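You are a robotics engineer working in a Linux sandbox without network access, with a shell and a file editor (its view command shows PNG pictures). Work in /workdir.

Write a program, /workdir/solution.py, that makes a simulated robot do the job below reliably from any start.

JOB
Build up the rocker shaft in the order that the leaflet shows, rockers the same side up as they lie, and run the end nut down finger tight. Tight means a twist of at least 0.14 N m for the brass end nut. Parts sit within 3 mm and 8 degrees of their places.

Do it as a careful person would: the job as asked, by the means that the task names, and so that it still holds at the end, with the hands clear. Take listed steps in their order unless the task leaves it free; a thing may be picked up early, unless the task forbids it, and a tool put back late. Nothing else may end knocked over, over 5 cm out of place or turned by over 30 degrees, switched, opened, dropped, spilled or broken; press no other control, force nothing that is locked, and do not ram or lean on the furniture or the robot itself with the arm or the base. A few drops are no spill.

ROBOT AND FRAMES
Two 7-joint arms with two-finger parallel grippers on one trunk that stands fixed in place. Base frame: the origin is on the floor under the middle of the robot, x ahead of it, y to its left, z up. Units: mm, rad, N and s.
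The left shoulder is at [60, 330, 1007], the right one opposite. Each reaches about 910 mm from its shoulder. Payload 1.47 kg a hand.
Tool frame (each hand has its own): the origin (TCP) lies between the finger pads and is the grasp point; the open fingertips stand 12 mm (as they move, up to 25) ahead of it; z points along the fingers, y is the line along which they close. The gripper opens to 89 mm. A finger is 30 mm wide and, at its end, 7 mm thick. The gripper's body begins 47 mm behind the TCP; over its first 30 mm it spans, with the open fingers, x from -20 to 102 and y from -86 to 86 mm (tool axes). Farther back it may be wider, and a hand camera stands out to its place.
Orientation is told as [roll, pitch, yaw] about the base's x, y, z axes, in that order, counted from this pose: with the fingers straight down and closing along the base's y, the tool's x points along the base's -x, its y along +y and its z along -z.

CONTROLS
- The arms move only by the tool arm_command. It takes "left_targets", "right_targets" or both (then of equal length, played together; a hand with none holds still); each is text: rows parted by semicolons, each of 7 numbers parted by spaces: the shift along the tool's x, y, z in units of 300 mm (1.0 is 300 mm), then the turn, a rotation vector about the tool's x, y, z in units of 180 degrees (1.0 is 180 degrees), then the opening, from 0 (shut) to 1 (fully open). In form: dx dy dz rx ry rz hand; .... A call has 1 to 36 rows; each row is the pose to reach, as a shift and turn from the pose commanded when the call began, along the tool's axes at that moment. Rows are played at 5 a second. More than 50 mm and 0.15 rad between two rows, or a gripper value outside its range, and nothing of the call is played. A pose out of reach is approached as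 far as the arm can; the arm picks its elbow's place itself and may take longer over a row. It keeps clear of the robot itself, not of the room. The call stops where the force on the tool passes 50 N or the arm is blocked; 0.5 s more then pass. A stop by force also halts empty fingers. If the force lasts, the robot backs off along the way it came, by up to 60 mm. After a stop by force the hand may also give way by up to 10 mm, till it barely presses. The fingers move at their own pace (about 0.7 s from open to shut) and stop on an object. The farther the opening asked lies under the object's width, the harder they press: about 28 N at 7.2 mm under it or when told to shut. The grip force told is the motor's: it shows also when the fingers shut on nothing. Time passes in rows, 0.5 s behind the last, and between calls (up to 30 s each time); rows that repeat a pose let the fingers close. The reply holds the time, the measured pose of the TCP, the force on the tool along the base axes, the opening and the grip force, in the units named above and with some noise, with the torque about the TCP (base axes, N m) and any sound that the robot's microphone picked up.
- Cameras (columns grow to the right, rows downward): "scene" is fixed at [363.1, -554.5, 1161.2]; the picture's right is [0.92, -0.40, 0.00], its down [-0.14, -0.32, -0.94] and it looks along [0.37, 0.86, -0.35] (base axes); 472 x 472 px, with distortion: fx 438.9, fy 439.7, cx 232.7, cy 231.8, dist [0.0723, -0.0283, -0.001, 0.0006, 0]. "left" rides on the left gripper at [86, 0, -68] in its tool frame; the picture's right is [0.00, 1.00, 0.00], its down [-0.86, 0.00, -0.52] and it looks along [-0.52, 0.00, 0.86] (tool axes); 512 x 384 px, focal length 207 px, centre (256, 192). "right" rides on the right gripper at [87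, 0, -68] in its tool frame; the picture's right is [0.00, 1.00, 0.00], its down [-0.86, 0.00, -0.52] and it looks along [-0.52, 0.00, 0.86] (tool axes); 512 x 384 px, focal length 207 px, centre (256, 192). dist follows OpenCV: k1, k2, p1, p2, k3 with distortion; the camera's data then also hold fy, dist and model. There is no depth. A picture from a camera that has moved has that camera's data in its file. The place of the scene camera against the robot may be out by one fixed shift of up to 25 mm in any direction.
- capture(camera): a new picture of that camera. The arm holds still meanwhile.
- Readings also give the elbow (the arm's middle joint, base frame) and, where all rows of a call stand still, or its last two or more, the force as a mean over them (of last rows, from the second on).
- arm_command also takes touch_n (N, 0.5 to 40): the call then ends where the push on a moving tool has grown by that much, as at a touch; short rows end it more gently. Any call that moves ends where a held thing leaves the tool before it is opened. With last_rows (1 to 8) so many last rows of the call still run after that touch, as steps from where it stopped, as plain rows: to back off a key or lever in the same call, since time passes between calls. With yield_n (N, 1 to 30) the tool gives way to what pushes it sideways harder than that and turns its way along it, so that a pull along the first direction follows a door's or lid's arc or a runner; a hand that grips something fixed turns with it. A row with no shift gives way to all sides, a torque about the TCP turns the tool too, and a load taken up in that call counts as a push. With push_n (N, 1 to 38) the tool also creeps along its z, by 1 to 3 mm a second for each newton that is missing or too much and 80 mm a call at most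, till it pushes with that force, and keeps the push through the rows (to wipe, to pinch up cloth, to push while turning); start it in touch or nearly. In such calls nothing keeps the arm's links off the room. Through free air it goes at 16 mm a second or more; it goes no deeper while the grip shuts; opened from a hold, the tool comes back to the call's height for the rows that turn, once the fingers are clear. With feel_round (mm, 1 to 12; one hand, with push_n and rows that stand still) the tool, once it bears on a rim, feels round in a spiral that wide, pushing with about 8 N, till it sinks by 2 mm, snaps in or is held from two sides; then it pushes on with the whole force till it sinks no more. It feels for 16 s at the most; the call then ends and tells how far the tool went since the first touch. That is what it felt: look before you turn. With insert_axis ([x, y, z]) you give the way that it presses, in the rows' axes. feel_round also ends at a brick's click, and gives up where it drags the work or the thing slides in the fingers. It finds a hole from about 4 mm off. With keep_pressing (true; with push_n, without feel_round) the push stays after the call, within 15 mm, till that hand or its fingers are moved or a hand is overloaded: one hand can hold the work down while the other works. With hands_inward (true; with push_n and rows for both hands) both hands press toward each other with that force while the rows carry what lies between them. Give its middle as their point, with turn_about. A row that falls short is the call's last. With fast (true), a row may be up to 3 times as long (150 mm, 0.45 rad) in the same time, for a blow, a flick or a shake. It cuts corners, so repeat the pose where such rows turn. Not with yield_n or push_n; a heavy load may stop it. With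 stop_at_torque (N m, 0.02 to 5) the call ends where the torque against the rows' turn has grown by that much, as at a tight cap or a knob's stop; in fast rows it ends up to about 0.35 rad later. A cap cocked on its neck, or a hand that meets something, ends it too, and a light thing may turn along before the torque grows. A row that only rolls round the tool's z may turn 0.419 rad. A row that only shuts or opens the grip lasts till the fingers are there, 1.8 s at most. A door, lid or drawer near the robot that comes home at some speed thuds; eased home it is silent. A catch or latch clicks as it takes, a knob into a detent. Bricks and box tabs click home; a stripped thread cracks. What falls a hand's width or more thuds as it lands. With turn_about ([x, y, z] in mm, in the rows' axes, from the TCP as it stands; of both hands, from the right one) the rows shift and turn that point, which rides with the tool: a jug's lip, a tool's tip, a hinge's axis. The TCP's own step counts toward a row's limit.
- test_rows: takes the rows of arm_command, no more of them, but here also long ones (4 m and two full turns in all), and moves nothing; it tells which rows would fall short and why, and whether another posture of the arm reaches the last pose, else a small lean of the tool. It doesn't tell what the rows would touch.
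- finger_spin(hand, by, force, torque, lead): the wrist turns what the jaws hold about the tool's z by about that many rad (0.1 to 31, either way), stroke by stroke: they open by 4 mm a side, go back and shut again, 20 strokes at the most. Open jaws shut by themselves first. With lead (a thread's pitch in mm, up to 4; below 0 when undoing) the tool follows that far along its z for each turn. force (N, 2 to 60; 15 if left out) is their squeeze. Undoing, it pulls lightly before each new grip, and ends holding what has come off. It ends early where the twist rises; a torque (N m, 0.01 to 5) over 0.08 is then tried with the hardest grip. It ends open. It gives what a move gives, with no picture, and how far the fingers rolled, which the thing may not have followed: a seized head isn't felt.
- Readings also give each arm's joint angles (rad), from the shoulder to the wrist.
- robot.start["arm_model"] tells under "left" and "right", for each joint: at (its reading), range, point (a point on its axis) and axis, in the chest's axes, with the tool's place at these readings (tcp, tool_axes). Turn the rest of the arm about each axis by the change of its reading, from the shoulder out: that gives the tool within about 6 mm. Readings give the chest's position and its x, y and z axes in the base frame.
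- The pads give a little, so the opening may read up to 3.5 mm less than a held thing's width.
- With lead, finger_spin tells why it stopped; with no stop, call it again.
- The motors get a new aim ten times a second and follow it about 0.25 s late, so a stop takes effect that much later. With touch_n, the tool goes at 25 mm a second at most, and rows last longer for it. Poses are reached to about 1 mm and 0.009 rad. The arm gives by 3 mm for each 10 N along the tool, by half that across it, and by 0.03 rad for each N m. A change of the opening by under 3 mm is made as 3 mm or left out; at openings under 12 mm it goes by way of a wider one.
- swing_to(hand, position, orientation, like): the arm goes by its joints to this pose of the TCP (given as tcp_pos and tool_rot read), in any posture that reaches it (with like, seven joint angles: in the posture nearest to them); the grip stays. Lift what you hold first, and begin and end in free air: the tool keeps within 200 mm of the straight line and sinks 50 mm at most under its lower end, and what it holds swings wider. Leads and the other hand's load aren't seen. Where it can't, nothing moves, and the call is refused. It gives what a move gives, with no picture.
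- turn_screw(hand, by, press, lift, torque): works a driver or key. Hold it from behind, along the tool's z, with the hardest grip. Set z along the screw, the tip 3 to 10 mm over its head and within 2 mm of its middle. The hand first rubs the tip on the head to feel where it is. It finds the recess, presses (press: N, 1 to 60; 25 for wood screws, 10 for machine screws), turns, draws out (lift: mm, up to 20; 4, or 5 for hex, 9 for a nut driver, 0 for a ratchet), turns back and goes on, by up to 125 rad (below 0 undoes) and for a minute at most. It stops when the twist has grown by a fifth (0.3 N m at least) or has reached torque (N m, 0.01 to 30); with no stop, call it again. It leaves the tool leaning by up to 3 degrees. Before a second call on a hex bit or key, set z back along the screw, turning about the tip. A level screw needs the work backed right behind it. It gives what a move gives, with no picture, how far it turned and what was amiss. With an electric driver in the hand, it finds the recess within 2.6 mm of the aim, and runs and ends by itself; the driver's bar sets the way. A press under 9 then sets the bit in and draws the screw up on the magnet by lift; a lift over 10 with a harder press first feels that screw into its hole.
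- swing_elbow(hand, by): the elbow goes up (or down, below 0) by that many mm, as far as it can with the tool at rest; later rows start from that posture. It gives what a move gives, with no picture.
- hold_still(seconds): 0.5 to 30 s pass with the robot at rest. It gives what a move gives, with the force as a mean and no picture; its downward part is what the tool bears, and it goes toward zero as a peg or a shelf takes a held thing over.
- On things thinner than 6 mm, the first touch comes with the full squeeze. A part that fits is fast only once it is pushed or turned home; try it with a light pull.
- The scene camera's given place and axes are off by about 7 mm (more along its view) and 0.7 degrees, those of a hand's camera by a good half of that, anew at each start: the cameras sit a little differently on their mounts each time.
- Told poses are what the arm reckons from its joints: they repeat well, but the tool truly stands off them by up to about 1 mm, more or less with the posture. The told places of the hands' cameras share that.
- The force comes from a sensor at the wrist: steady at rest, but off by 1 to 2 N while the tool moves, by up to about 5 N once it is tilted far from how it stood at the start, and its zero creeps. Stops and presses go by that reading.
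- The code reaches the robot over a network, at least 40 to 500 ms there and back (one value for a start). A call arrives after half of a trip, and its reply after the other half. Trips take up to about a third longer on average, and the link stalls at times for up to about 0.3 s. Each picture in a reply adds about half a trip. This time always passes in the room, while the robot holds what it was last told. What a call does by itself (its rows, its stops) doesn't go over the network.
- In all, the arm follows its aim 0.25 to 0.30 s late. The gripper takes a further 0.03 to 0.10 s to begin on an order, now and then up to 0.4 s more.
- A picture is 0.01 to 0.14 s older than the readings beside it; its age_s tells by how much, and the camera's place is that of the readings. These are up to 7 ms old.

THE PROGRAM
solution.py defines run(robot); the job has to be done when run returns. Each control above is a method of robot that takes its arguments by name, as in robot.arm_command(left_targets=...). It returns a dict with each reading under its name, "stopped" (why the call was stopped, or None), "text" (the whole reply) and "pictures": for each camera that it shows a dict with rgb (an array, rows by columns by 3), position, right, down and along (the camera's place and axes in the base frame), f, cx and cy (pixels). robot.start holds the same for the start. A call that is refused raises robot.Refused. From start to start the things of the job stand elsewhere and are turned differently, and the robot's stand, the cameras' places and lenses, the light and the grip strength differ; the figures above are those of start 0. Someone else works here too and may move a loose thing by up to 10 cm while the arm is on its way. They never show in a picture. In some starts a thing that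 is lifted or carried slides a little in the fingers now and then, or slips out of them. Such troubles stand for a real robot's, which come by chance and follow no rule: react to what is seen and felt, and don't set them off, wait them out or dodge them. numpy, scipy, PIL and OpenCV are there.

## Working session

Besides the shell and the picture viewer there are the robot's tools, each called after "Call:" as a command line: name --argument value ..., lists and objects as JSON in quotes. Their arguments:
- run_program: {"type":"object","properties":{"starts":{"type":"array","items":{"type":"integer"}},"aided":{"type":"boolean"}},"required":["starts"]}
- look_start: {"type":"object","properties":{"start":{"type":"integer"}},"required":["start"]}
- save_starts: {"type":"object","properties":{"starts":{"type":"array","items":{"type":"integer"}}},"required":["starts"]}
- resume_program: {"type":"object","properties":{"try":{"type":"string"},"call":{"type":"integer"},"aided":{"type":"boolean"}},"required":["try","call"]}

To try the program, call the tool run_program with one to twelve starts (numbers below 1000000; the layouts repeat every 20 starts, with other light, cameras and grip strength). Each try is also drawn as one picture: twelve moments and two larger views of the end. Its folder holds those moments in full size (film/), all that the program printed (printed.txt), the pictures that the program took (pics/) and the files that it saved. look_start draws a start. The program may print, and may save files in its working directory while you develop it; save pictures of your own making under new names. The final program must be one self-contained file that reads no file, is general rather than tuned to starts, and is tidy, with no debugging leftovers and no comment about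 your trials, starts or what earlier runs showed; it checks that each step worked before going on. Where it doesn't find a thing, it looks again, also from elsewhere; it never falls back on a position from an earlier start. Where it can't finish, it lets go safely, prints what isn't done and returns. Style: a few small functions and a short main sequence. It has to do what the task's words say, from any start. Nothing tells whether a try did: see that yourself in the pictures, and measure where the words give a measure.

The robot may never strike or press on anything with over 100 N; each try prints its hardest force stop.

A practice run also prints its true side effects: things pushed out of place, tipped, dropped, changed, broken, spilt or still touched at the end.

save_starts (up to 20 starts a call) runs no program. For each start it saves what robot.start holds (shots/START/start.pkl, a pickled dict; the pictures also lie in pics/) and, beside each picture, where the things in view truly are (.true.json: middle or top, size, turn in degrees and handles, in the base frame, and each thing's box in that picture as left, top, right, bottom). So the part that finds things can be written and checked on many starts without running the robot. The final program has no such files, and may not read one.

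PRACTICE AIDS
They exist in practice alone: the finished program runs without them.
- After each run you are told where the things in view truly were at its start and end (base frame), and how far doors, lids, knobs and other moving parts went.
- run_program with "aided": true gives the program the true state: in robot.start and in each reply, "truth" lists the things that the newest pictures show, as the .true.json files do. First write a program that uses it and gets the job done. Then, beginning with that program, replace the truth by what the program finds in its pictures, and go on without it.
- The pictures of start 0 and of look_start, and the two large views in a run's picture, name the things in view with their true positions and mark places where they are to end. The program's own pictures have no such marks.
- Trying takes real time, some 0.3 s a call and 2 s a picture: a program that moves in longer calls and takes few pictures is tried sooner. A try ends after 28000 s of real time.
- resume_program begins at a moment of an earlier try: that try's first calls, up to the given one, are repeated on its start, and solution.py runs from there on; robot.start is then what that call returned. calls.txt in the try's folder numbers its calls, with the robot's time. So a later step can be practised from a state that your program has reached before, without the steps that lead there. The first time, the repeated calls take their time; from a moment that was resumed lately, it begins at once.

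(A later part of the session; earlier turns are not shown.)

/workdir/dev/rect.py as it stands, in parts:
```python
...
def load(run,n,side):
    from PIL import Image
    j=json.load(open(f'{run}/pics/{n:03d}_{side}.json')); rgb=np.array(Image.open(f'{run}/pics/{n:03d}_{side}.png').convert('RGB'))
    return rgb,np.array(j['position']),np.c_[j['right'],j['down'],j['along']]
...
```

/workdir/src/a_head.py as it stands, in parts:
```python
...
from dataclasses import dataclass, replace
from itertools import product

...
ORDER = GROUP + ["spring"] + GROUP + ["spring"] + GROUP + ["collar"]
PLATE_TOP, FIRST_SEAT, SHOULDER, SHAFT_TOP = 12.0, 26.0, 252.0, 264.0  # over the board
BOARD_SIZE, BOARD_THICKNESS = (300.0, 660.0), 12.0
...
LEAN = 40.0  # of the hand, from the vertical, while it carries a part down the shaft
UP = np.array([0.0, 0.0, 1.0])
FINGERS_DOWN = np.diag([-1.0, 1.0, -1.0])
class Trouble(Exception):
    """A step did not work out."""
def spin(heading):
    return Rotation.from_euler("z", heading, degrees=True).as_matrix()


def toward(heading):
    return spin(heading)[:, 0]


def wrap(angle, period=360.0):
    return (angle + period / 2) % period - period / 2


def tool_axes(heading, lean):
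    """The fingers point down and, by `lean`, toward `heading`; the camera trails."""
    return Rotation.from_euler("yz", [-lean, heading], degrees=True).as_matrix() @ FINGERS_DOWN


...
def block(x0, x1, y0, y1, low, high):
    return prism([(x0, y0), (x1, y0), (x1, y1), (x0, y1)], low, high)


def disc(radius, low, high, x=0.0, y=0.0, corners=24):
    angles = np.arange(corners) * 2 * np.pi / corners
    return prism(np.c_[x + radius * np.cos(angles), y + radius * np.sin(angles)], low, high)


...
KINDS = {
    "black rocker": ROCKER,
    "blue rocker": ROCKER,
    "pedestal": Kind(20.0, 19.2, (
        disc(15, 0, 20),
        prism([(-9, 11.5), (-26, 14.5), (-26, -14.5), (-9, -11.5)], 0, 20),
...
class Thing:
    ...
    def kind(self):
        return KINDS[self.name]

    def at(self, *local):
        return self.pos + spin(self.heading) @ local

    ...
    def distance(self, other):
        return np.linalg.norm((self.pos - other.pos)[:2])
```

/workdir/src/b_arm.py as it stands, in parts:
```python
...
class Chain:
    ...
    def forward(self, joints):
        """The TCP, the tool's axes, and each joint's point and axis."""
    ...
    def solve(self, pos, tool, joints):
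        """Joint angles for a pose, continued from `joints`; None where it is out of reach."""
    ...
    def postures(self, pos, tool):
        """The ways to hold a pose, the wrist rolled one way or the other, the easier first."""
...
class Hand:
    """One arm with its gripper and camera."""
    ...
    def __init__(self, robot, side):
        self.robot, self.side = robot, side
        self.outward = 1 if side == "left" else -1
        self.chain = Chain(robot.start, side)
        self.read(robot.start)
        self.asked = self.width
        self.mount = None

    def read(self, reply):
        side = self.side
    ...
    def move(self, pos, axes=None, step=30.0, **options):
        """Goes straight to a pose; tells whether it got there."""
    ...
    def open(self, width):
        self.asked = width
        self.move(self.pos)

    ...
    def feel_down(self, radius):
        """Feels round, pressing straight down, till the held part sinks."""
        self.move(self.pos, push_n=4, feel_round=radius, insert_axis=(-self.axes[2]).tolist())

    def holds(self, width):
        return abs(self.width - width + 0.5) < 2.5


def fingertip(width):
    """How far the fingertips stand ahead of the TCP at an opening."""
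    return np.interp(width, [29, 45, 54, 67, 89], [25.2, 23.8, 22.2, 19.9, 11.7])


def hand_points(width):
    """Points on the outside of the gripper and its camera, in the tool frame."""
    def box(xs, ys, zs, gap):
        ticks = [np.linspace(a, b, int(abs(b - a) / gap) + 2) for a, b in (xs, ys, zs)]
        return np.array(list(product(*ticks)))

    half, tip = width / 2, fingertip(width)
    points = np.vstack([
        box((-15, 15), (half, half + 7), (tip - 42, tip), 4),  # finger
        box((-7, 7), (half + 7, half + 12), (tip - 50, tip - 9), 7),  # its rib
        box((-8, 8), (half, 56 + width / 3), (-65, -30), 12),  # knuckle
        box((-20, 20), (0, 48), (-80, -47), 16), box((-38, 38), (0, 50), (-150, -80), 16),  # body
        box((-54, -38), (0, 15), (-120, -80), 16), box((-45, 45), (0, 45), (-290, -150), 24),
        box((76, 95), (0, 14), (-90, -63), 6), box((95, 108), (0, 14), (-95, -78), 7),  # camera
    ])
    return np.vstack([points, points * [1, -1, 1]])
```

View /workdir/v/b.png

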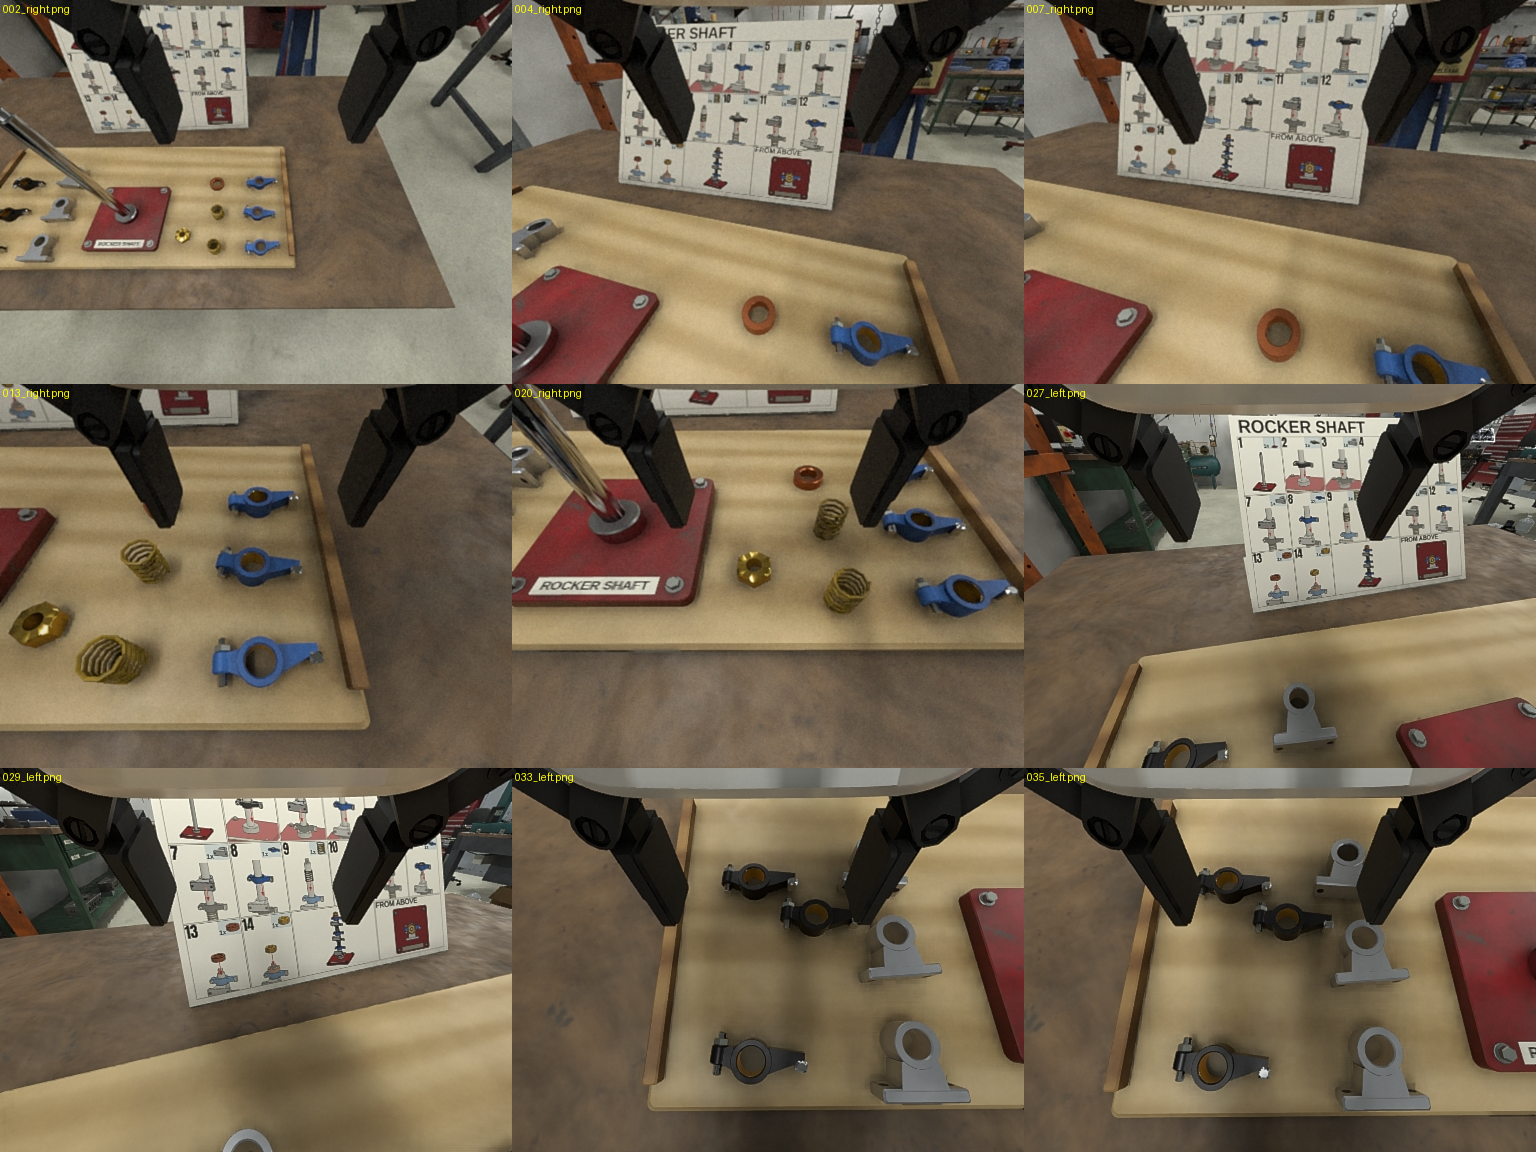

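```bash
cd /workdir; python - <<'EOF'
import re
s=open('src/b_arm.py').read()
s=s[:s.index('def hand_points')]+'''def hand_boxes(width):
    """Boxes round the gripper and its camera in the tool frame, the fingers' first."""
    half, tip = width / 2, fingertip(width)
    boxes = np.array([
        [(-15, 15), (half, half + 7), (tip - 42, tip)],  # finger
        [(-7, 7), (half + 7, half + 12), (tip - 50, tip - 9)],  # its rib
        [(-8, 8), (half, 56 + width / 3), (-65, -30)],  # knuckle
        [(-20, 20), (0, 48), (-80, -47)], [(-38, 38), (0, 50), (-150, -80)],  # body
        [(-54, -38), (0, 15), (-120, -80)], [(-45, 45), (0, 45), (-290, -150)],
        [(76, 95), (0, 14), (-90, -63)], [(95, 108), (0, 14), (-95, -78)],  # camera
    ])
    return [box * [[1], [side], [1]] for box in boxes for side in (1, -1)]


@lru_cache
def hand_points(width):
    """Points all through the gripper and its camera, in the tool frame."""
    ticks = [[np.linspace(a, b, 3 if abs(b - a) < 10 else 7) for a, b in box]
             for box in hand_boxes(width)]
    return np.array([point for box in ticks for point in product(*box)])
'''
s=s.replace('''        self.asked = self.width
        self.mount = None
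''','''        self.asked = self.width
        self.mount = calibrate(robot.start["pictures"][side], self)
        self.grip = None  # how it holds a part, while it does
''')
s=s.replace('''    def holds(self, width):
        return abs(self.width - width + 0.5) < 2.5
''','''    def holds(self):
        return self.grip is not None and abs(self.width - self.grip.width + 0.5) < 2.5

    def look(self):
        return View(self.robot.capture(camera=self.side)["pictures"][self.side], self)
''')
open('src/b_arm.py','w').write(s)
s=open('src/a_head.py').read()
s=s.replace("from itertools import product","from functools import lru_cache\nfrom itertools import product")
open('src/a_head.py','w').write(s)
EOF
cat > src/d_plan.py <<'EOF'
# ---------------------------------------------------------------- planning

class Relief:
    """How high things stand over each spot of the bench, with a margin round them."""
    SPAN = 700

    def __init__(self, board, things, margin):
        self.corner = board.pos[:2] - self.SPAN
        leaflet = board.pos + block(190, 600, -600, 600, 0, 270) @ spin(board.heading).T
        solids = [leaflet] + [solid for thing in [board, *things] for solid in thing.solids()]
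        tops = np.full((2 * self.SPAN,) * 2, board.pos[2] - BOARD_THICKNESS, np.float32)
        for solid in sorted(solids, key=lambda solid: solid[1, 0, 2]):
            cells = np.round(solid[1, :, :2] - self.corner).astype(np.int32)
            cv2.fillConvexPoly(tops, cells, float(solid[1, 0, 2]))
        kernel = cv2.getStructuringElement(cv2.MORPH_ELLIPSE, (2 * margin + 1,) * 2)
        self.tops = cv2.dilate(tops, kernel)

    def clearance(self, points):
        """How far the points stay above everything, at the least."""
        cells = np.clip(np.round(points[:, :2] - self.corner), 0, 2 * self.SPAN - 1).astype(int)
        return (points[:, 2] - self.tops[cells[:, 1], cells[:, 0]]).min()


class Bench:
    """What is known of the work: the stand, its board, the parts on the shaft and the loose ones."""

    def __init__(self, hands, stand, board):
        self.hands, self.stand, self.board = hands, stand, board
        self.fitted = []
        self.seen = {hand: [] for hand in hands}

    def seat(self, name, index=None):
        """Where a part is to sit; by default on top of those that are fitted."""
        level = FIRST_SEAT + sum(KINDS[below].height for below in self.fitted[:index])
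        return Thing(name, self.stand.at(0, 0, level), self.stand.heading)

    def loose(self):
        return [part for parts in self.seen.values() for part in parts]

    def relief(self, without=None, margin=2):
        stack = [self.seat(name, index) for index, name in enumerate(self.fitted)]
        others = [part for part in self.loose() if part is not without]
        return Relief(self.board, [self.stand, *stack, *others], margin)

    def side_of(self, thing):
        """The hand on whose side of the stand a thing lies."""
        return self.hands[int((thing.pos - self.stand.pos) @ toward(self.board.heading + 90) < 0)]


def arm_points(hand, joints, width):
    """Points on the outside of the hand and the forearm in a posture."""
    pos, axes, points, _ = hand.chain.forward(joints)
    spine = np.vstack([np.linspace(points[3], points[4], 25), np.linspace(points[4], points[6], 8)])
    ring = disc(55, -50, 0, corners=20)[0] * [[[1, 1, 0.4]], [[0.6, 0.6, 1]]]
    forearm = (spine[:, None] + ring.reshape(-1, 3)).reshape(-1, 3)
    return np.vstack([pos + hand_points(round(width)) @ axes.T, forearm])


@dataclass(frozen=True)
class Grip:
    """How a hand holds a part."""
    hand: Hand
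    heading: float  # of the hand, less that of the part
    point: tuple
    width: float
    lean: float
    play: float = 14.0  # between the open fingers and the part
    slack: tuple = (0.0, 0.0)  # how far ahead of its aim and above it the hand has closed

    def pose(self, part):
        """The TCP and the tool's axes, the fingers ending just over the part's underside."""
        heading, lean = part.heading + self.heading, np.radians(self.lean)
        over = fingertip(self.width) * np.cos(lean) + 15 * np.sin(lean) + 1.5 + self.slack[1]
        ahead = 7.0 * self.lean / LEAN - self.slack[0]
        return part.at(*self.point, over) - ahead * toward(heading), tool_axes(heading, self.lean)

    def awkwardness(self, part):
        return abs(wrap(part.heading + self.heading + 55 * self.hand.outward))

    def hover(self, part, relief):
        """The posture from which the hand comes down round the part; None where it cannot."""
        pos, axes = self.pose(part)
        for width in (self.width + self.play, self.width):
            if relief.clearance(pos + hand_points(width) @ axes.T) < 0.5:
                return None
        for joints in self.hand.chain.postures(pos, axes):
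            if relief.clearance(arm_points(self.hand, joints, self.width)) > -1:
                above = self.hand.chain.solve(pos + HOVER * UP, axes, joints)
                if above is not None:
                    return above
        return None


def grips(bench, part, leans, plays=(14, 8)):
    """The ways to hold a part, the easier first."""
    found = [Grip(hand, *grip, lean, play) for hand in bench.hands for grip in part.kind.grips
             for lean in leans for play in plays]
    return sorted(found, key=lambda grip: (grip.hand is not bench.side_of(part), -grip.play,
                                           grip.awkwardness(part)))


def way_on(bench, grip, name):
    """The seat, and the posture beside the shaft's top from which this grip gets a part to it."""
    seat, chain = bench.seat(name), grip.hand.chain
    headings = [seat.heading]
    if seat.kind.period < 360:
        headings = [-grip.hand.outward * way - grip.heading for way in (60, 30, 120)]
    for heading in headings:
        seat = replace(seat, heading=heading)
        pos, axes = grip.pose(replace(seat, pos=bench.stand.at(0, 0, SHAFT_TOP + HEADROOM)))
        back = (chain.points[0] - pos) * [1, 1, 0] if grip.lean == 0 else -axes[:, 2] * [1, 1, 0]
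        for joints in chain.postures(pos, axes):
            gate = chain.solve(pos + 110 * back / np.linalg.norm(back), axes, joints)
            if gate is not None and chain.solve(*grip.pose(seat), joints) is not None:
                return seat, gate
    return None


def carrying_grip(bench, part, relief):
    """A grip that takes the part from where it lies onto the shaft, with its first posture."""
    for grip in grips(bench, part, [0 if part.name == "nut" else LEAN]):
        hover = None if grip.point[1] else grip.hover(part, relief)
        if hover is not None and way_on(bench, grip, part.name):
            return grip, hover
    return None


def better_place(bench, part, relief):
    """A grip, its postures and a free place, for a part that cannot be carried from where it is."""
    roomy = bench.relief(part, margin=25)
    spots = [bench.board.at(x, y, 0) for x in (-110, -70, -30) for y in range(-270, 271, 30)]
    places = [Thing(part.name, spot, bench.stand.heading) for spot in spots]
    places = [place for place in sorted(places, key=part.distance)
              if roomy.clearance(np.vstack([solid[0] for solid in place.solids()])) > -1]
    places = list(islice((place for place in places if carrying_grip(bench, place, relief)), 4))
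    for grip in grips(bench, part, (0, 20, LEAN)):
        hover = grip.hover(part, relief)
        for place in places if hover is not None else ():
            for turn in range(0, 360, int(part.kind.period) or 30):
                turned = replace(place, heading=place.heading + turn)
                there = grip.hover(turned, relief)
                if there is not None:
                    return grip, hover, turned, there
    return None


def travel(bench, hand, goal):
    """Swings the arm to a posture, by a detour nearer the robot where something is in the way."""
    def clear(a, b):
        for joints in np.linspace(a, b, 30):
            points = arm_points(hand, joints, hand.width)
            if hand.grip:
                points = np.vstack([points, hand.chain.forward(joints)[0] + disc(38, -32, 0)[0]])
            if relief.clearance(points) < 5:
                return False
        return True

    def drawn_back(joints, by):
        pos, axes = hand.chain.forward(joints)[:2]
        return hand.chain.solve(np.array([pos[0] - by, pos[1], bench.stand.pos[2] + 300]), axes, joints)

    if goal is None:
        raise Trouble(f"the {hand.side} arm cannot reach far enough")
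    routes = [[goal]]
    for by in (40, 200):
        first, last = drawn_back(hand.joints, by), drawn_back(goal, by)
        routes += [[first, goal], [last, goal], [first, last, goal]]
    for margin in (20, 4):
        relief = bench.relief(margin=margin)
        for route in routes:
            if all(joints is not None for joints in route):
                if all(map(clear, [hand.joints] + route, route)) and all(map(hand.swing, route)):
                    return
    raise Trouble(f"the {hand.side} arm found no free way")


EOF
cat > src/e_steps.py <<'EOF'
# ---------------------------------------------------------------- the steps

def posture(hand, pos, heading, lean):
    return next(iter(hand.chain.postures(pos, tool_axes(heading, lean))), None)


def park(bench, hand):
    """Draws a hand back in front of its shoulder."""
    pos = hand.chain.points[0] + [380, 90 * hand.outward, 0]
    if np.linalg.norm(hand.pos - pos) > 20:
        travel(bench, hand, posture(hand, pos, -45 * hand.outward, 10))


def go(bench, hand, joints):
    """Brings one arm to a posture with the other one out of its way."""
    for other in bench.hands:
        if other is not hand and abs(other.pos[1] - bench.stand.pos[1]) < 400:
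            park(bench, other)
    travel(bench, hand, joints)


def survey(bench, hand, attempt=0):
    """Looks over the hand's side of the board, from another place at each attempt."""
    x, y, z = [(-25, 240, 248), (40, 280, 220), (-90, 200, 240)][attempt % 3]
    pos = bench.stand.pos + spin(bench.board.heading) @ [x, y * hand.outward, z]
    go(bench, hand, posture(hand, pos, bench.board.heading - 90 * hand.outward, 5))
    view = hand.look()
    bench.stand = relocate_stand(view, bench.stand)
    bench.seen[hand] = [part for part in find_parts(view, bench) if bench.side_of(part) is hand]


def let_go(hand, width, rise=HOVER):
    hand.grip = None
    hand.open(width)
    hand.move(hand.pos + rise * UP)


def close_on(grip, part):
    """Comes down round a part, feeling for anything in the way, and shuts the fingers on it."""
    hand = grip.hand
    pos, axes = grip.pose(part)
    hand.move(pos + 35 * UP, axes)
    hand.move(pos, axes, step=4, touch_n=5)
    if hand.pos[2] < pos[2] + 3:
        hand.open(0)
        miss = hand.pos - pos
        hand.grip = replace(grip, slack=(miss @ toward(part.heading + grip.heading), miss[2]))
    if not hand.holds():
        let_go(hand, grip.width + grip.play)
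        raise Trouble(f"the {part.name} did not come between the fingers")


def pick_up(bench, grip, part, hover):
    hand = grip.hand
    go(bench, hand, hover)
    hand.open(grip.width + grip.play)
    found = locate(hand.look(), part)
    if found is None:
        raise Trouble(f"the {part.name} is not where it was")
    close_on(grip, found)
    bench.seen[bench.side_of(part)].remove(part)
    hand.move(hand.pos + HOVER * UP)
    check_hold(hand, part)


def check_hold(hand, part):
    if not hand.holds():
        raise Trouble(f"the {part.name} slipped from the fingers")


def set_down(bench, hand, place, hover):
    grip = hand.grip
    travel(bench, hand, hover)
    pos, axes = grip.pose(place)
    hand.move(pos + 25 * UP, axes)
    hand.move(pos, axes, step=3, touch_n=4)
    let_go(hand, grip.width + grip.play)


def fetch(bench, name, attempt):
    """Picks up a part of this kind, ready for the shaft; returns the hand and where it lay."""
    def candidates():
        return sorted((part for part in bench.loose() if part.name == name),
                      key=lambda part: part.pos[0])

    sides = {bench.side_of(part) for part in candidates()}
    for hand in bench.hands:
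        if hand in sides or not sides:
            survey(bench, hand, attempt)
    for part in candidates():
        plan = carrying_grip(bench, part, bench.relief(part))
        if plan:
            pick_up(bench, plan[0], part, plan[1])
            return plan[0].hand, part, plan[1]
    for part in candidates():
        plan = better_place(bench, part, bench.relief(part))
        if plan:
            pick_up(bench, plan[0], part, plan[1])
            set_down(bench, plan[0].hand, *plan[2:])
            raise Trouble(f"the {name} had to be laid elsewhere first")
    raise Trouble(f"no {name} was found within reach")


def bring_over_shaft(bench, hand, name):
    """Holds the part just over the shaft's end; returns its seat."""
    seat, gate = way_on(bench, replace(hand.grip, slack=(0, 0)), name)
    travel(bench, hand, gate)
    check_hold(hand, seat)
    pos, axes = hand.grip.pose(replace(seat, pos=bench.stand.at(0, 0, SHAFT_TOP + HEADROOM)))
    hand.move(pos, axes)
    return seat


def slide_on(bench, hand, seat):
    """Feels the held part onto the shaft and carries it down; tells whether it went on."""
    def level():
        return hand.pos[2] - low[2] + seat.pos[2] - bench.stand.pos[2]

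    def sink(to, **options):
        hand.move(np.r_[aim, hand.pos[2] + to - level()], axes, **options)

    low, axes = hand.grip.pose(seat)
    aim, bottom = low[:2], seat.pos[2] - bench.stand.pos[2]
    for radius in (4, 6, 8):
        sink(max(bottom, SHOULDER - 14), step=2.5, touch_n=3)
        if hand.holds() and level() > SHOULDER - 6:
            hand.feel_down(radius)
        aim = hand.pos[:2]
        if not hand.holds() or level() < SHOULDER - 6:
            break
    else:
        return False
    for _ in range(3):
        if hand.holds() and level() > bottom + 1.5:
            sink(bottom + 0.5, step=6, touch_n=8)
    return True


def inspect(bench, hand, grip, seat):
    """Lets go at the seat and looks down on it; returns the part as it sits there, if it does."""
    hand.grip = None
    hand.open(grip.width + 14)
    pos, axes = grip.pose(seat)
    hand.move(np.r_[hand.pos[:2], max(hand.pos[2], pos[2] + 40)])
    hand.move(pos + 110 * UP - 15 * toward(seat.heading + grip.heading), axes)
    return read_seat(hand.look(), bench, seat)


def back_off(hand):
    """Draws the leaning hand away from the shaft."""
    back = hand.axes[:, 2] * [1, 1, 0]
    hand.move(hand.pos - 100 * back / np.linalg.norm(back))


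def fit_part(bench, name):
    for attempt in range(8):
        try:
            hand, origin, hover = fetch(bench, name, attempt)
            grip = hand.grip
            seat = bring_over_shaft(bench, hand, name)
            if hand.holds() and not slide_on(bench, hand, seat):
                hand.move(hand.pos + 25 * UP)
                back_off(hand)
                set_down(bench, hand, origin, hover)
                raise Trouble(f"the {name} did not go onto the shaft")
            part = inspect(bench, hand, grip, seat)
            back_off(hand)
            if part is None:
                raise Trouble(f"the {name} is not on the shaft")
            bench.fitted.append(name)
            return
        except Trouble as trouble:
            print(f"{trouble}; trying again")
            for hand in bench.hands:
                if hand.grip and not hand.holds():
                    hand.grip = None
                    hand.open(45)
    raise Trouble(f"the {name} could not be fitted")


def fit_nut(bench):
    for attempt in range(8):
        try:
            hand, origin, hover = fetch(bench, "nut", attempt)
            seat = bring_over_shaft(bench, hand, "nut")
            break
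        except Trouble as trouble:
            print(f"{trouble}; trying again")
    nut_test(bench, hand, seat)


def run(robot):
    hands = [Hand(robot, side) for side in ("left", "right")]
    bench = Bench(hands, *find_work(hands))
    for hand in hands[::-1]:
        survey(bench, hand)
    for name in ORDER:
        fit_part(bench, name)
    fit_nut(bench)
    for hand in hands:
        park(bench, hand)
EOF
cat > dev/stub.py <<'EOF'
# ---- truth stubs
import pickle, time
def calibrate(picture, hand): return None
class View:
    def __init__(self, picture, hand): self.hand=hand
TNAME={'black exhaust rocker':'black rocker','alloy pedestal':'pedestal','blue inlet rocker':'blue rocker','yellow spacer spring':'spring','bronze thrust collar':'collar','brass end nut':'nut','rocker shaft stand':'stand'}
def true_things(truth):
    out=[]
    for t in truth:
        if t['name'] not in TNAME: continue
        n=TNAME[t['name']]; c=np.array(t['centre'],float); y=t['yaw']
        if 'rocker' in n: c=c-5*toward(y)-0.5*toward(y+90)
        if n=='pedestal': c=c+9*toward(y+90)
        c[2]=t['foot_top_z'][0]; out.append(Thing(n,c,wrap(y+90),float(t['tilt'])))
    return out
def find_work(hands):
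    for hand in hands:
        hand.move(hand.pos, tool_axes(0,20)); hand.look()
    st=[t for t in true_things(hands[0].robot.start['truth']) if t.name=='stand'][0]
    return st, Thing('board',st.at(50,0,0),0.)
def relocate_stand(view, stand):
    return ([t for t in true_things(REC.truth) if t.name=='stand']+[stand])[0]
def find_parts(view, bench):
    return [t for t in true_things(REC.truth) if t.name!='stand' and t.distance(bench.stand)>20]
def locate(view, part):
    c=[t for t in true_things(REC.truth) if t.name==part.name and t.distance(part)<8]
    if not c: return None
    t=c[0]; h=part.heading if t.kind.period==0 else part.heading+wrap(t.heading-part.heading,t.kind.period)
    return replace(t,heading=h)
def read_seat(view, bench, seat):
    c=[t for t in true_things(REC.truth) if t.name==seat.name and np.linalg.norm(t.pos-seat.pos)<8]
    print('SEATED',seat.name,[( (t.pos-seat.pos).round(1).tolist(),t.heading,t.score) for t in c])
    return c[0] if c else None
EOF
cat > dev/rec.py <<'EOF'
# ---- recorder
import pickle, sys, traceback
class Recorder:
    def __init__(s): s.log=[]; s.truth=None; s.n=0; s.t=0
    def bind(s, robot): s.robot=robot; s.start=robot.start; s.Refused=robot.Refused; s.last=robot.start; s.truth=robot.start.get('truth'); pickle.dump(robot.start,open('start.pkl','wb')); return s
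    def __getattr__(s, name):
        def call(**kw):
            s.n+=1
            who='>'.join(f.name for f in traceback.extract_stack()[:-1] if f.name not in('call','run','<module>','real_run','move','look','fit_part'))[-60:]
            try: r=getattr(s.robot,name)(**kw)
            except s.Refused as e:
                print('   #%d %s REFUSED %s'%(s.n,who,e)); raise
            if r.get('truth') is not None: s.truth=r['truth']
            if name=='capture':
                fr=sys._getframe(2); loc={k:(v.name,v.pos,v.heading) for k,v in fr.f_locals.items() if isinstance(v,Thing)}
                b=fr.f_locals.get('bench')
                s.log.append(dict(n=s.n,who=who,side=kw['camera'],pic={k:v for k,v in r['pictures'][kw['camera']].items() if k!='rgb'},read={k:v for k,v in s.last.items() if k not in('pictures','truth','text')},truth=r.get('truth'),things=loc,fitted=list(b.fitted) if b else []))
                pickle.dump(s.log,open('log.pkl','wb')); print('   #%d %s picture'%(s.n,who))
            else:
                s.last=r; side=kw.get('hand') or ('left' if 'left_targets' in kw else 'right')
                snd=[l for l in r['text'].split('\n') if 'heard' in l]
                print('   #%d t%.0f %s %s %s p%s w%.1f F%s q%s %s %s'%(s.n,r['t'],who,side[0],name[:5],np.round(r[side+'_tcp_pos'],1).tolist(),r[side+'_width'],np.round(r[side+'_wrist_force'],1).tolist(),np.round(r[side+'_joint angles'],1).tolist(),r['stopped'] or '',snd or ''))
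            return r
        return call
REC=Recorder()
real_run=run
def run(robot):
    try: real_run(REC.bind(robot))
    except Exception: traceback.print_exc(file=sys.stdout)
    print('end t',REC.last['t'],' '*2500)
EOF
cat > dev/nut1.py <<'EOF'
def nut_test(bench, hand, seat):
    def show(r,tag):
        print(tag, r['text'][:900].replace('\n',' | '))
        print('   TRUTH',[(t['name'][:8],t['centre'],t['yaw'],t['tilt']) for t in REC.truth if t['centre'][2]>960 or 'stand' in t['name']])
    hand.look()
    hand.move(hand.pos-25*UP, step=2, touch_n=3); show(REC.last,'touch')
    hand.feel_down(3); show(REC.last,'feel')
    for k in range(4):
        r=hand.read(hand.robot.finger_spin(hand=hand.side,by=20,force=20,torque=0.2,lead=1.75)); show(r,'spin')
        hand.look()
    hand.grip=None
    hand.open(50); hand.move(hand.pos+22*UP); hand.move(hand.pos+[-100,20,0]); hand.look()
EOF
sed -i 's/^from itertools import product/from itertools import islice, product/; s/^UP = np.array/HOVER, HEADROOM = 90.0, 10.0  # of the hand over a loose part, of a held part over the shaft\nUP = np.array/' src/a_head.py
cat src/a_head.py src/b_arm.py dev/stub.py src/d_plan.py src/e_steps.py dev/nut1.py dev/rec.py > solution.py
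cat > dev/offplan.py <<'EOF'
import sys,pickle,time
sys.path.insert(0,'.')
from solution import *
class R: 
    start=pickle.load(open('shots/0/start.pkl','rb'))
import json
hands=[Hand(R,s) for s in('left','right')]
T=true_things(json.load(open('shots/0/pics/000_scene.true.json'))['things'])
st=[t for t in T if t.name=='stand'][0]
b=Bench(hands,st,Thing('board',st.at(50,0,0),0.))
for t in T:
    if t is not st: b.seen[b.side_of(t)].append(t)
for h in hands:
    def sw(j,h=h):
        h.joints=j; h.pos,h.axes=h.chain.forward(j)[:2]; print('     swing',h.side,h.pos.round(),j.round(1)); return True
    h.swing=sw
for name in ORDER+['nut']:
    t0=time.time()
    for part in sorted([p for p in b.loose() if p.name==name],key=lambda p:p.pos[0]):
        plan=carrying_grip(b,part,b.relief(part))
        print(name,part.pos.round(),plan and (plan[0].hand.side,plan[0].heading,plan[0].play),'%.1f s'%(time.time()-t0))
        if plan: break
    g=plan[0]; hand=g.hand; hs=b.side_of(part)
    go(b,hs,posture(hs,b.stand.pos+[-25,240*hs.outward,248],-90*hs.outward,5))
    go(b,hand,plan[1]); b.seen[hs].remove(part); hand.grip=g
    seat,gate=way_on(b,g,name); travel(b,hand,gate); hand.grip=None
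    p,a=g.pose(seat); p=p+110*UP-15*toward(seat.heading+g.heading)
    j=hand.chain.solve(p,a,gate); print('   look',j is not None,'%.1f s'%(time.time()-t0))
    if name!='nut': hand.joints=hand.chain.solve(p-100*toward(seat.heading+g.heading),a,gate); hand.pos=hand.chain.forward(hand.joints)[0]
    b.fitted.append(name)
EOF
python dev/offplan.py 2>&1 | cut -c1-150
```

```text
black rocker [621. 415. 752.] ('left', -68, 14) 0.1 s
     swing right [ 440. -420. 1007.] [-0.4 -0.4  0.1  2.3  0.2  1.1  2. ]
     swing left [ 660.  400. 1000.] [-0.1  0.5 -0.   1.3  0.1  1.4  1.4]
     swing left [619. 422. 872.] [-0.5  0.5  0.1  1.8  0.7  1.1  1.1]
     swing left [ 641.  268. 1056.] [-0.2  0.2  0.   1.7  0.7  1.1  1.6]
   look True 0.6 s
pedestal [629. 305. 752.] ('left', -90, 14) 0.0 s
     swing left [ 660.  400. 1000.] [-0.1  0.5 -0.   1.3  0.1  1.4  1.4]
     swing left [620. 312. 871.] [-0.3  0.5  0.1  1.7  0.7  1.2  1. ]
     swing left [ 676.  277. 1055.] [-0.2  0.6  0.1  1.2  0.6  1.5  1.4]
   look True 0.5 s
blue rocker [ 621. -104.  752.] ('right', 68, 14) 0.0 s
     swing left [ 440.  420. 1007.] [-0.4 -0.4  0.1  2.3  0.2  1.1  2. ]
     swing right [ 660.  -80. 1000.] [ 0.4  0.6 -0.   1.1  0.1  1.4  1.9]
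     swing right [ 619. -111.  872.] [0.1 0.4 0.2 2.  1.  0.6 1.3]
     swing right [ 641.   52. 1056.] [0.4 0.4 0.1 1.5 0.6 0.8 2.1]
   look True 0.6 s
spring [620. -20. 752.] ('right', 60, 14) 0.0 s
     swing right [ 660.  -80. 1000.] [ 0.4  0.6 -0.   1.1  0.1  1.4  1.9]
     swing right [617. -26. 872.] [0.3 0.4 0.2 2.  1.  0.3 1.6]
     swing right [ 626.   59. 1056.] [0.5 0.3 0.  1.6 0.5 0.6 2.3]
   look True 0.5 s
black rocker [691. 411. 752.] ('left', -68, 14) 0.0 s
     swing right [ 440. -420. 1007.] [-0.4 -0.4  0.1  2.3  0.2  1.1  2. ]
     swing left [ 660.  400. 1000.] [-0.1  0.5 -0.   1.3  0.1  1.4  1.4]
     swing left [687. 417. 872.] [-0.5  0.6  0.2  1.6  0.8  0.9  1.3]
     swing left [ 641.  268. 1056.] [-0.2  0.2  0.   1.7  0.7  1.1  1.6]
   look True 0.6 s
pedestal [709. 305. 752.] ('left', -90, 14) 0.0 s
     swing left [ 660.  400. 1000.] [-0.1  0.5 -0.   1.3  0.1  1.4  1.4]
     swing left [700. 311. 871.] [-0.3  0.7  0.2  1.4  0.6  1.2  1.2]
     swing left [ 676.  277. 1055.] [-0.2  0.6  0.1  1.2  0.6  1.5  1.4]
   look True 0.5 s
blue rocker [ 691. -100.  752.] ('right', 68, 14) 0.0 s
     swing left [ 440.  420. 1007.] [-0.4 -0.4  0.1  2.3  0.2  1.1  2. ]
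     swing right [ 660.  -80. 1000.] [ 0.4  0.6 -0.   1.1  0.1  1.4  1.9]
     swing right [ 688. -106.  872.] [0.1 0.5 0.2 1.8 0.9 0.5 1.6]
     swing right [ 641.   52. 1056.] [0.4 0.4 0.1 1.5 0.6 0.8 2.1]
   look True 0.6 s
spring [690. -20. 752.] ('right', 60, 14) 0.0 s
     swing right [ 660.  -80. 1000.] [ 0.4  0.6 -0.   1.1  0.1  1.4  1.9]
     swing right [687. -26. 872.] [0.2 0.6 0.2 1.7 0.8 0.4 1.8]
     swing right [ 626.   59. 1056.] [0.5 0.3 0.  1.6 0.5 0.6 2.3]
   look True 0.5 s
black rocker [766. 415. 752.] ('left', -68, 14) 0.0 s
     swing right [ 440. -420. 1007.] [-0.4 -0.4  0.1  2.3  0.2  1.1  2. ]
     swing left [ 660.  400. 1000.] [-0.1  0.5 -0.   1.3  0.1  1.4  1.4]
     swing left [764. 422. 872.] [-0.4  1.   0.2  0.9  0.6  1.3  1.4]
     swing left [ 641.  268. 1056.] [-0.2  0.2  0.   1.7  0.7  1.1  1.6]
   look True 0.6 s
pedestal [789. 310. 752.] ('left', 0, 14) 0.0 s
     swing left [ 660.  400. 1000.] [-0.1  0.5 -0.   1.3  0.1  1.4  1.4]
     swing left [782. 311. 872.] [ 0.1  0.6 -0.1  1.7  0.5  0.1  2.6]
     swing left [ 742.  311. 1052.] [ 0.2  0.3 -0.2  1.8  0.2  0.4  2.9]
     swing left [ 568.  160. 1056.] [ 0.4 -0.2  0.   2.3 -0.5  0.5 -2.4]
   look True 0.5 s
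blue rocker [ 766. -104.  752.] ('right', 68, 14) 0.0 s
     swing left [ 440.  420. 1007.] [-0.4 -0.4  0.1  2.3  0.2  1.1  2. ]
     swing right [ 660.  -80. 1000.] [ 0.4  0.6 -0.   1.1  0.1  1.4  1.9]
     swing right [ 764. -111.  872.] [0.  0.9 0.2 1.2 0.7 0.8 1.6]
     swing right [ 641.   52. 1056.] [0.4 0.4 0.1 1.5 0.6 0.8 2.1]
   look True 0.6 s
collar [765. -10. 752.] ('right', 60, 14) 0.0 s
     swing right [ 660.  -80. 1000.] [ 0.4  0.6 -0.   1.1  0.1  1.4  1.9]
     swing right [762. -16. 872.] [0.2 0.8 0.2 1.3 0.6 0.5 1.9]
     swing right [ 626.   59. 1056.] [0.5 0.3 0.  1.6 0.5 0.6 2.3]
   look True 0.5 s
nut [645.  45. 752.] ('left', -60, 14) 0.6 s
     swing right [ 660.  -80. 1000.] [ 0.4  0.6 -0.   1.1  0.1  1.4  1.9]
     swing right [ 440. -420. 1007.] [-0.4 -0.4  0.1  2.3  0.2  1.1  2. ]
     swing left [ 605.   45. 1052.] [ 0.5  0.5 -0.1  1.1  0.   1.5  2.6]
     swing left [645.  45. 869.] [ 0.5  0.7 -0.1  1.3  0.1  1.1  2.5]
     swing left [ 605.   45. 1052.] [ 0.5  0.5 -0.1  1.1  0.   1.5  2.6]
     swing left [ 579.  189. 1053.] [ 0.3  0.2 -0.   1.5  0.   1.4  2.4]
   look False 1.2 s
```

Call:
run_program --starts '[0,3]' --aided true

```text
start 0: the program ran to its end; ended at 708 s after 268 calls; force stops 0; side effects: none; picture: runs/008_start0/film.png
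truly, at the start (base frame, mm): black exhaust rocker middle [692.0, 406.0, 760.0], turned -82.0 degrees; alloy pedestal middle [700.0, 304.0, 762.0], turned -86.0 degrees; blue inlet rocker middle [767.0, -109.0, 760.0], turned -85.0 degrees; yellow spacer spring middle [620.0, -20.0, 767.0], turned -90.0 degrees; black exhaust rocker middle [621.0, 410.0, 760.0], turned -96.0 degrees; alloy pedestal middle [780.0, 311.0, 762.0], turned -95.0 degrees; blue inlet rocker middle [691.0, -105.0, 760.0], turned -98.0 degrees; yellow spacer spring middle [690.0, -20.0, 767.0], turned -90.0 degrees; black exhaust rocker middle [766.0, 410.0, 760.0], turned -94.0 degrees; alloy pedestal middle [620.0, 305.0, 762.0], turned -90.0 degrees; blue inlet rocker middle [622.0, -109.0, 760.0], turned -86.0 degrees; bronze thrust collar middle [765.0, -10.0, 757.0], turned -90.0 degrees; brass end nut middle [645.0, 45.0, 758.0], turned -90.0 degrees; rocker shaft stand middle [685.0, 160.0, 884.0], turned -90.0 degrees
truly, at the end (base frame, mm): alloy pedestal middle [675.0, 160.0, 886.0], turned -90.0 degrees; blue inlet rocker middle [686.0, 156.0, 986.0], turned -89.0 degrees; alloy pedestal middle [674.0, 160.0, 968.0], turned -89.0 degrees; blue inlet rocker middle [686.0, 155.0, 904.0], turned -89.0 degrees; black exhaust rocker middle [686.0, 156.0, 950.0], turned -89.0 degrees; alloy pedestal middle [675.0, 160.0, 804.0], turned -89.0 degrees; bronze thrust collar middle [684.0, 160.0, 999.0], turned -90.0 degrees; brass end nut middle [684.0, 160.0, 1012.0], turned -87.0 degrees; rocker shaft stand middle [684.0, 160.0, 884.0], turned -90.0 degrees

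start 3: the program ran to its end; ended at 610 s after 266 calls; force stops 0; side effects: none; picture: runs/008_start3/film.png
truly, at the start (base frame, mm): black exhaust rocker middle [692.0, 405.0, 760.0], turned -82.0 degrees; alloy pedestal middle [700.0, 304.0, 762.0], turned -86.0 degrees; blue inlet rocker middle [767.0, -110.0, 760.0], turned -85.0 degrees; yellow spacer spring middle [620.0, -20.0, 767.0], turned -90.0 degrees; black exhaust rocker middle [621.0, 410.0, 760.0], turned -96.0 degrees; alloy pedestal middle [780.0, 311.0, 762.0], turned -95.0 degrees; blue inlet rocker middle [691.0, -105.0, 760.0], turned -98.0 degrees; yellow spacer spring middle [690.0, -20.0, 767.0], turned -90.0 degrees; black exhaust rocker middle [766.0, 410.0, 760.0], turned -94.0 degrees; alloy pedestal middle [620.0, 305.0, 762.0], turned -90.0 degrees; blue inlet rocker middle [622.0, -110.0, 760.0], turned -86.0 degrees; bronze thrust collar middle [765.0, -10.0, 757.0], turned -90.0 degrees; brass end nut middle [645.0, 45.0, 758.0], turned -90.0 degrees; rocker shaft stand middle [685.0, 160.0, 884.0], turned -90.0 degrees; rocker job board middle [735.0, 160.0, 752.0], turned -90.0 degrees
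truly, at the end (base frame, mm): black exhaust rocker middle [686.0, 155.0, 868.0], turned -90.0 degrees; alloy pedestal middle [676.0, 160.0, 886.0], turned -90.0 degrees; blue inlet rocker middle [687.0, 155.0, 986.0], turned -90.0 degrees; yellow spacer spring middle [686.0, 159.0, 845.0], turned -90.0 degrees; black exhaust rocker middle [687.0, 155.0, 786.0], turned -91.0 degrees; alloy pedestal middle [676.0, 160.0, 968.0], turned -90.0 degrees; blue inlet rocker middle [686.0, 156.0, 904.0], turned -91.0 degrees; yellow spacer spring middle [685.0, 159.0, 927.0], turned -90.0 degrees; black exhaust rocker middle [687.0, 155.0, 950.0], turned -91.0 degrees; alloy pedestal middle [676.0, 159.0, 804.0], turned -90.0 degrees; blue inlet rocker middle [687.0, 155.0, 822.0], turned -92.0 degrees; bronze thrust collar middle [685.0, 160.0, 999.0], turned -90.0 degrees; brass end nut middle [685.0, 160.0, 1012.0], turned -87.0 degrees; rocker shaft stand middle [685.0, 160.0, 884.0], turned -90.0 degrees
```

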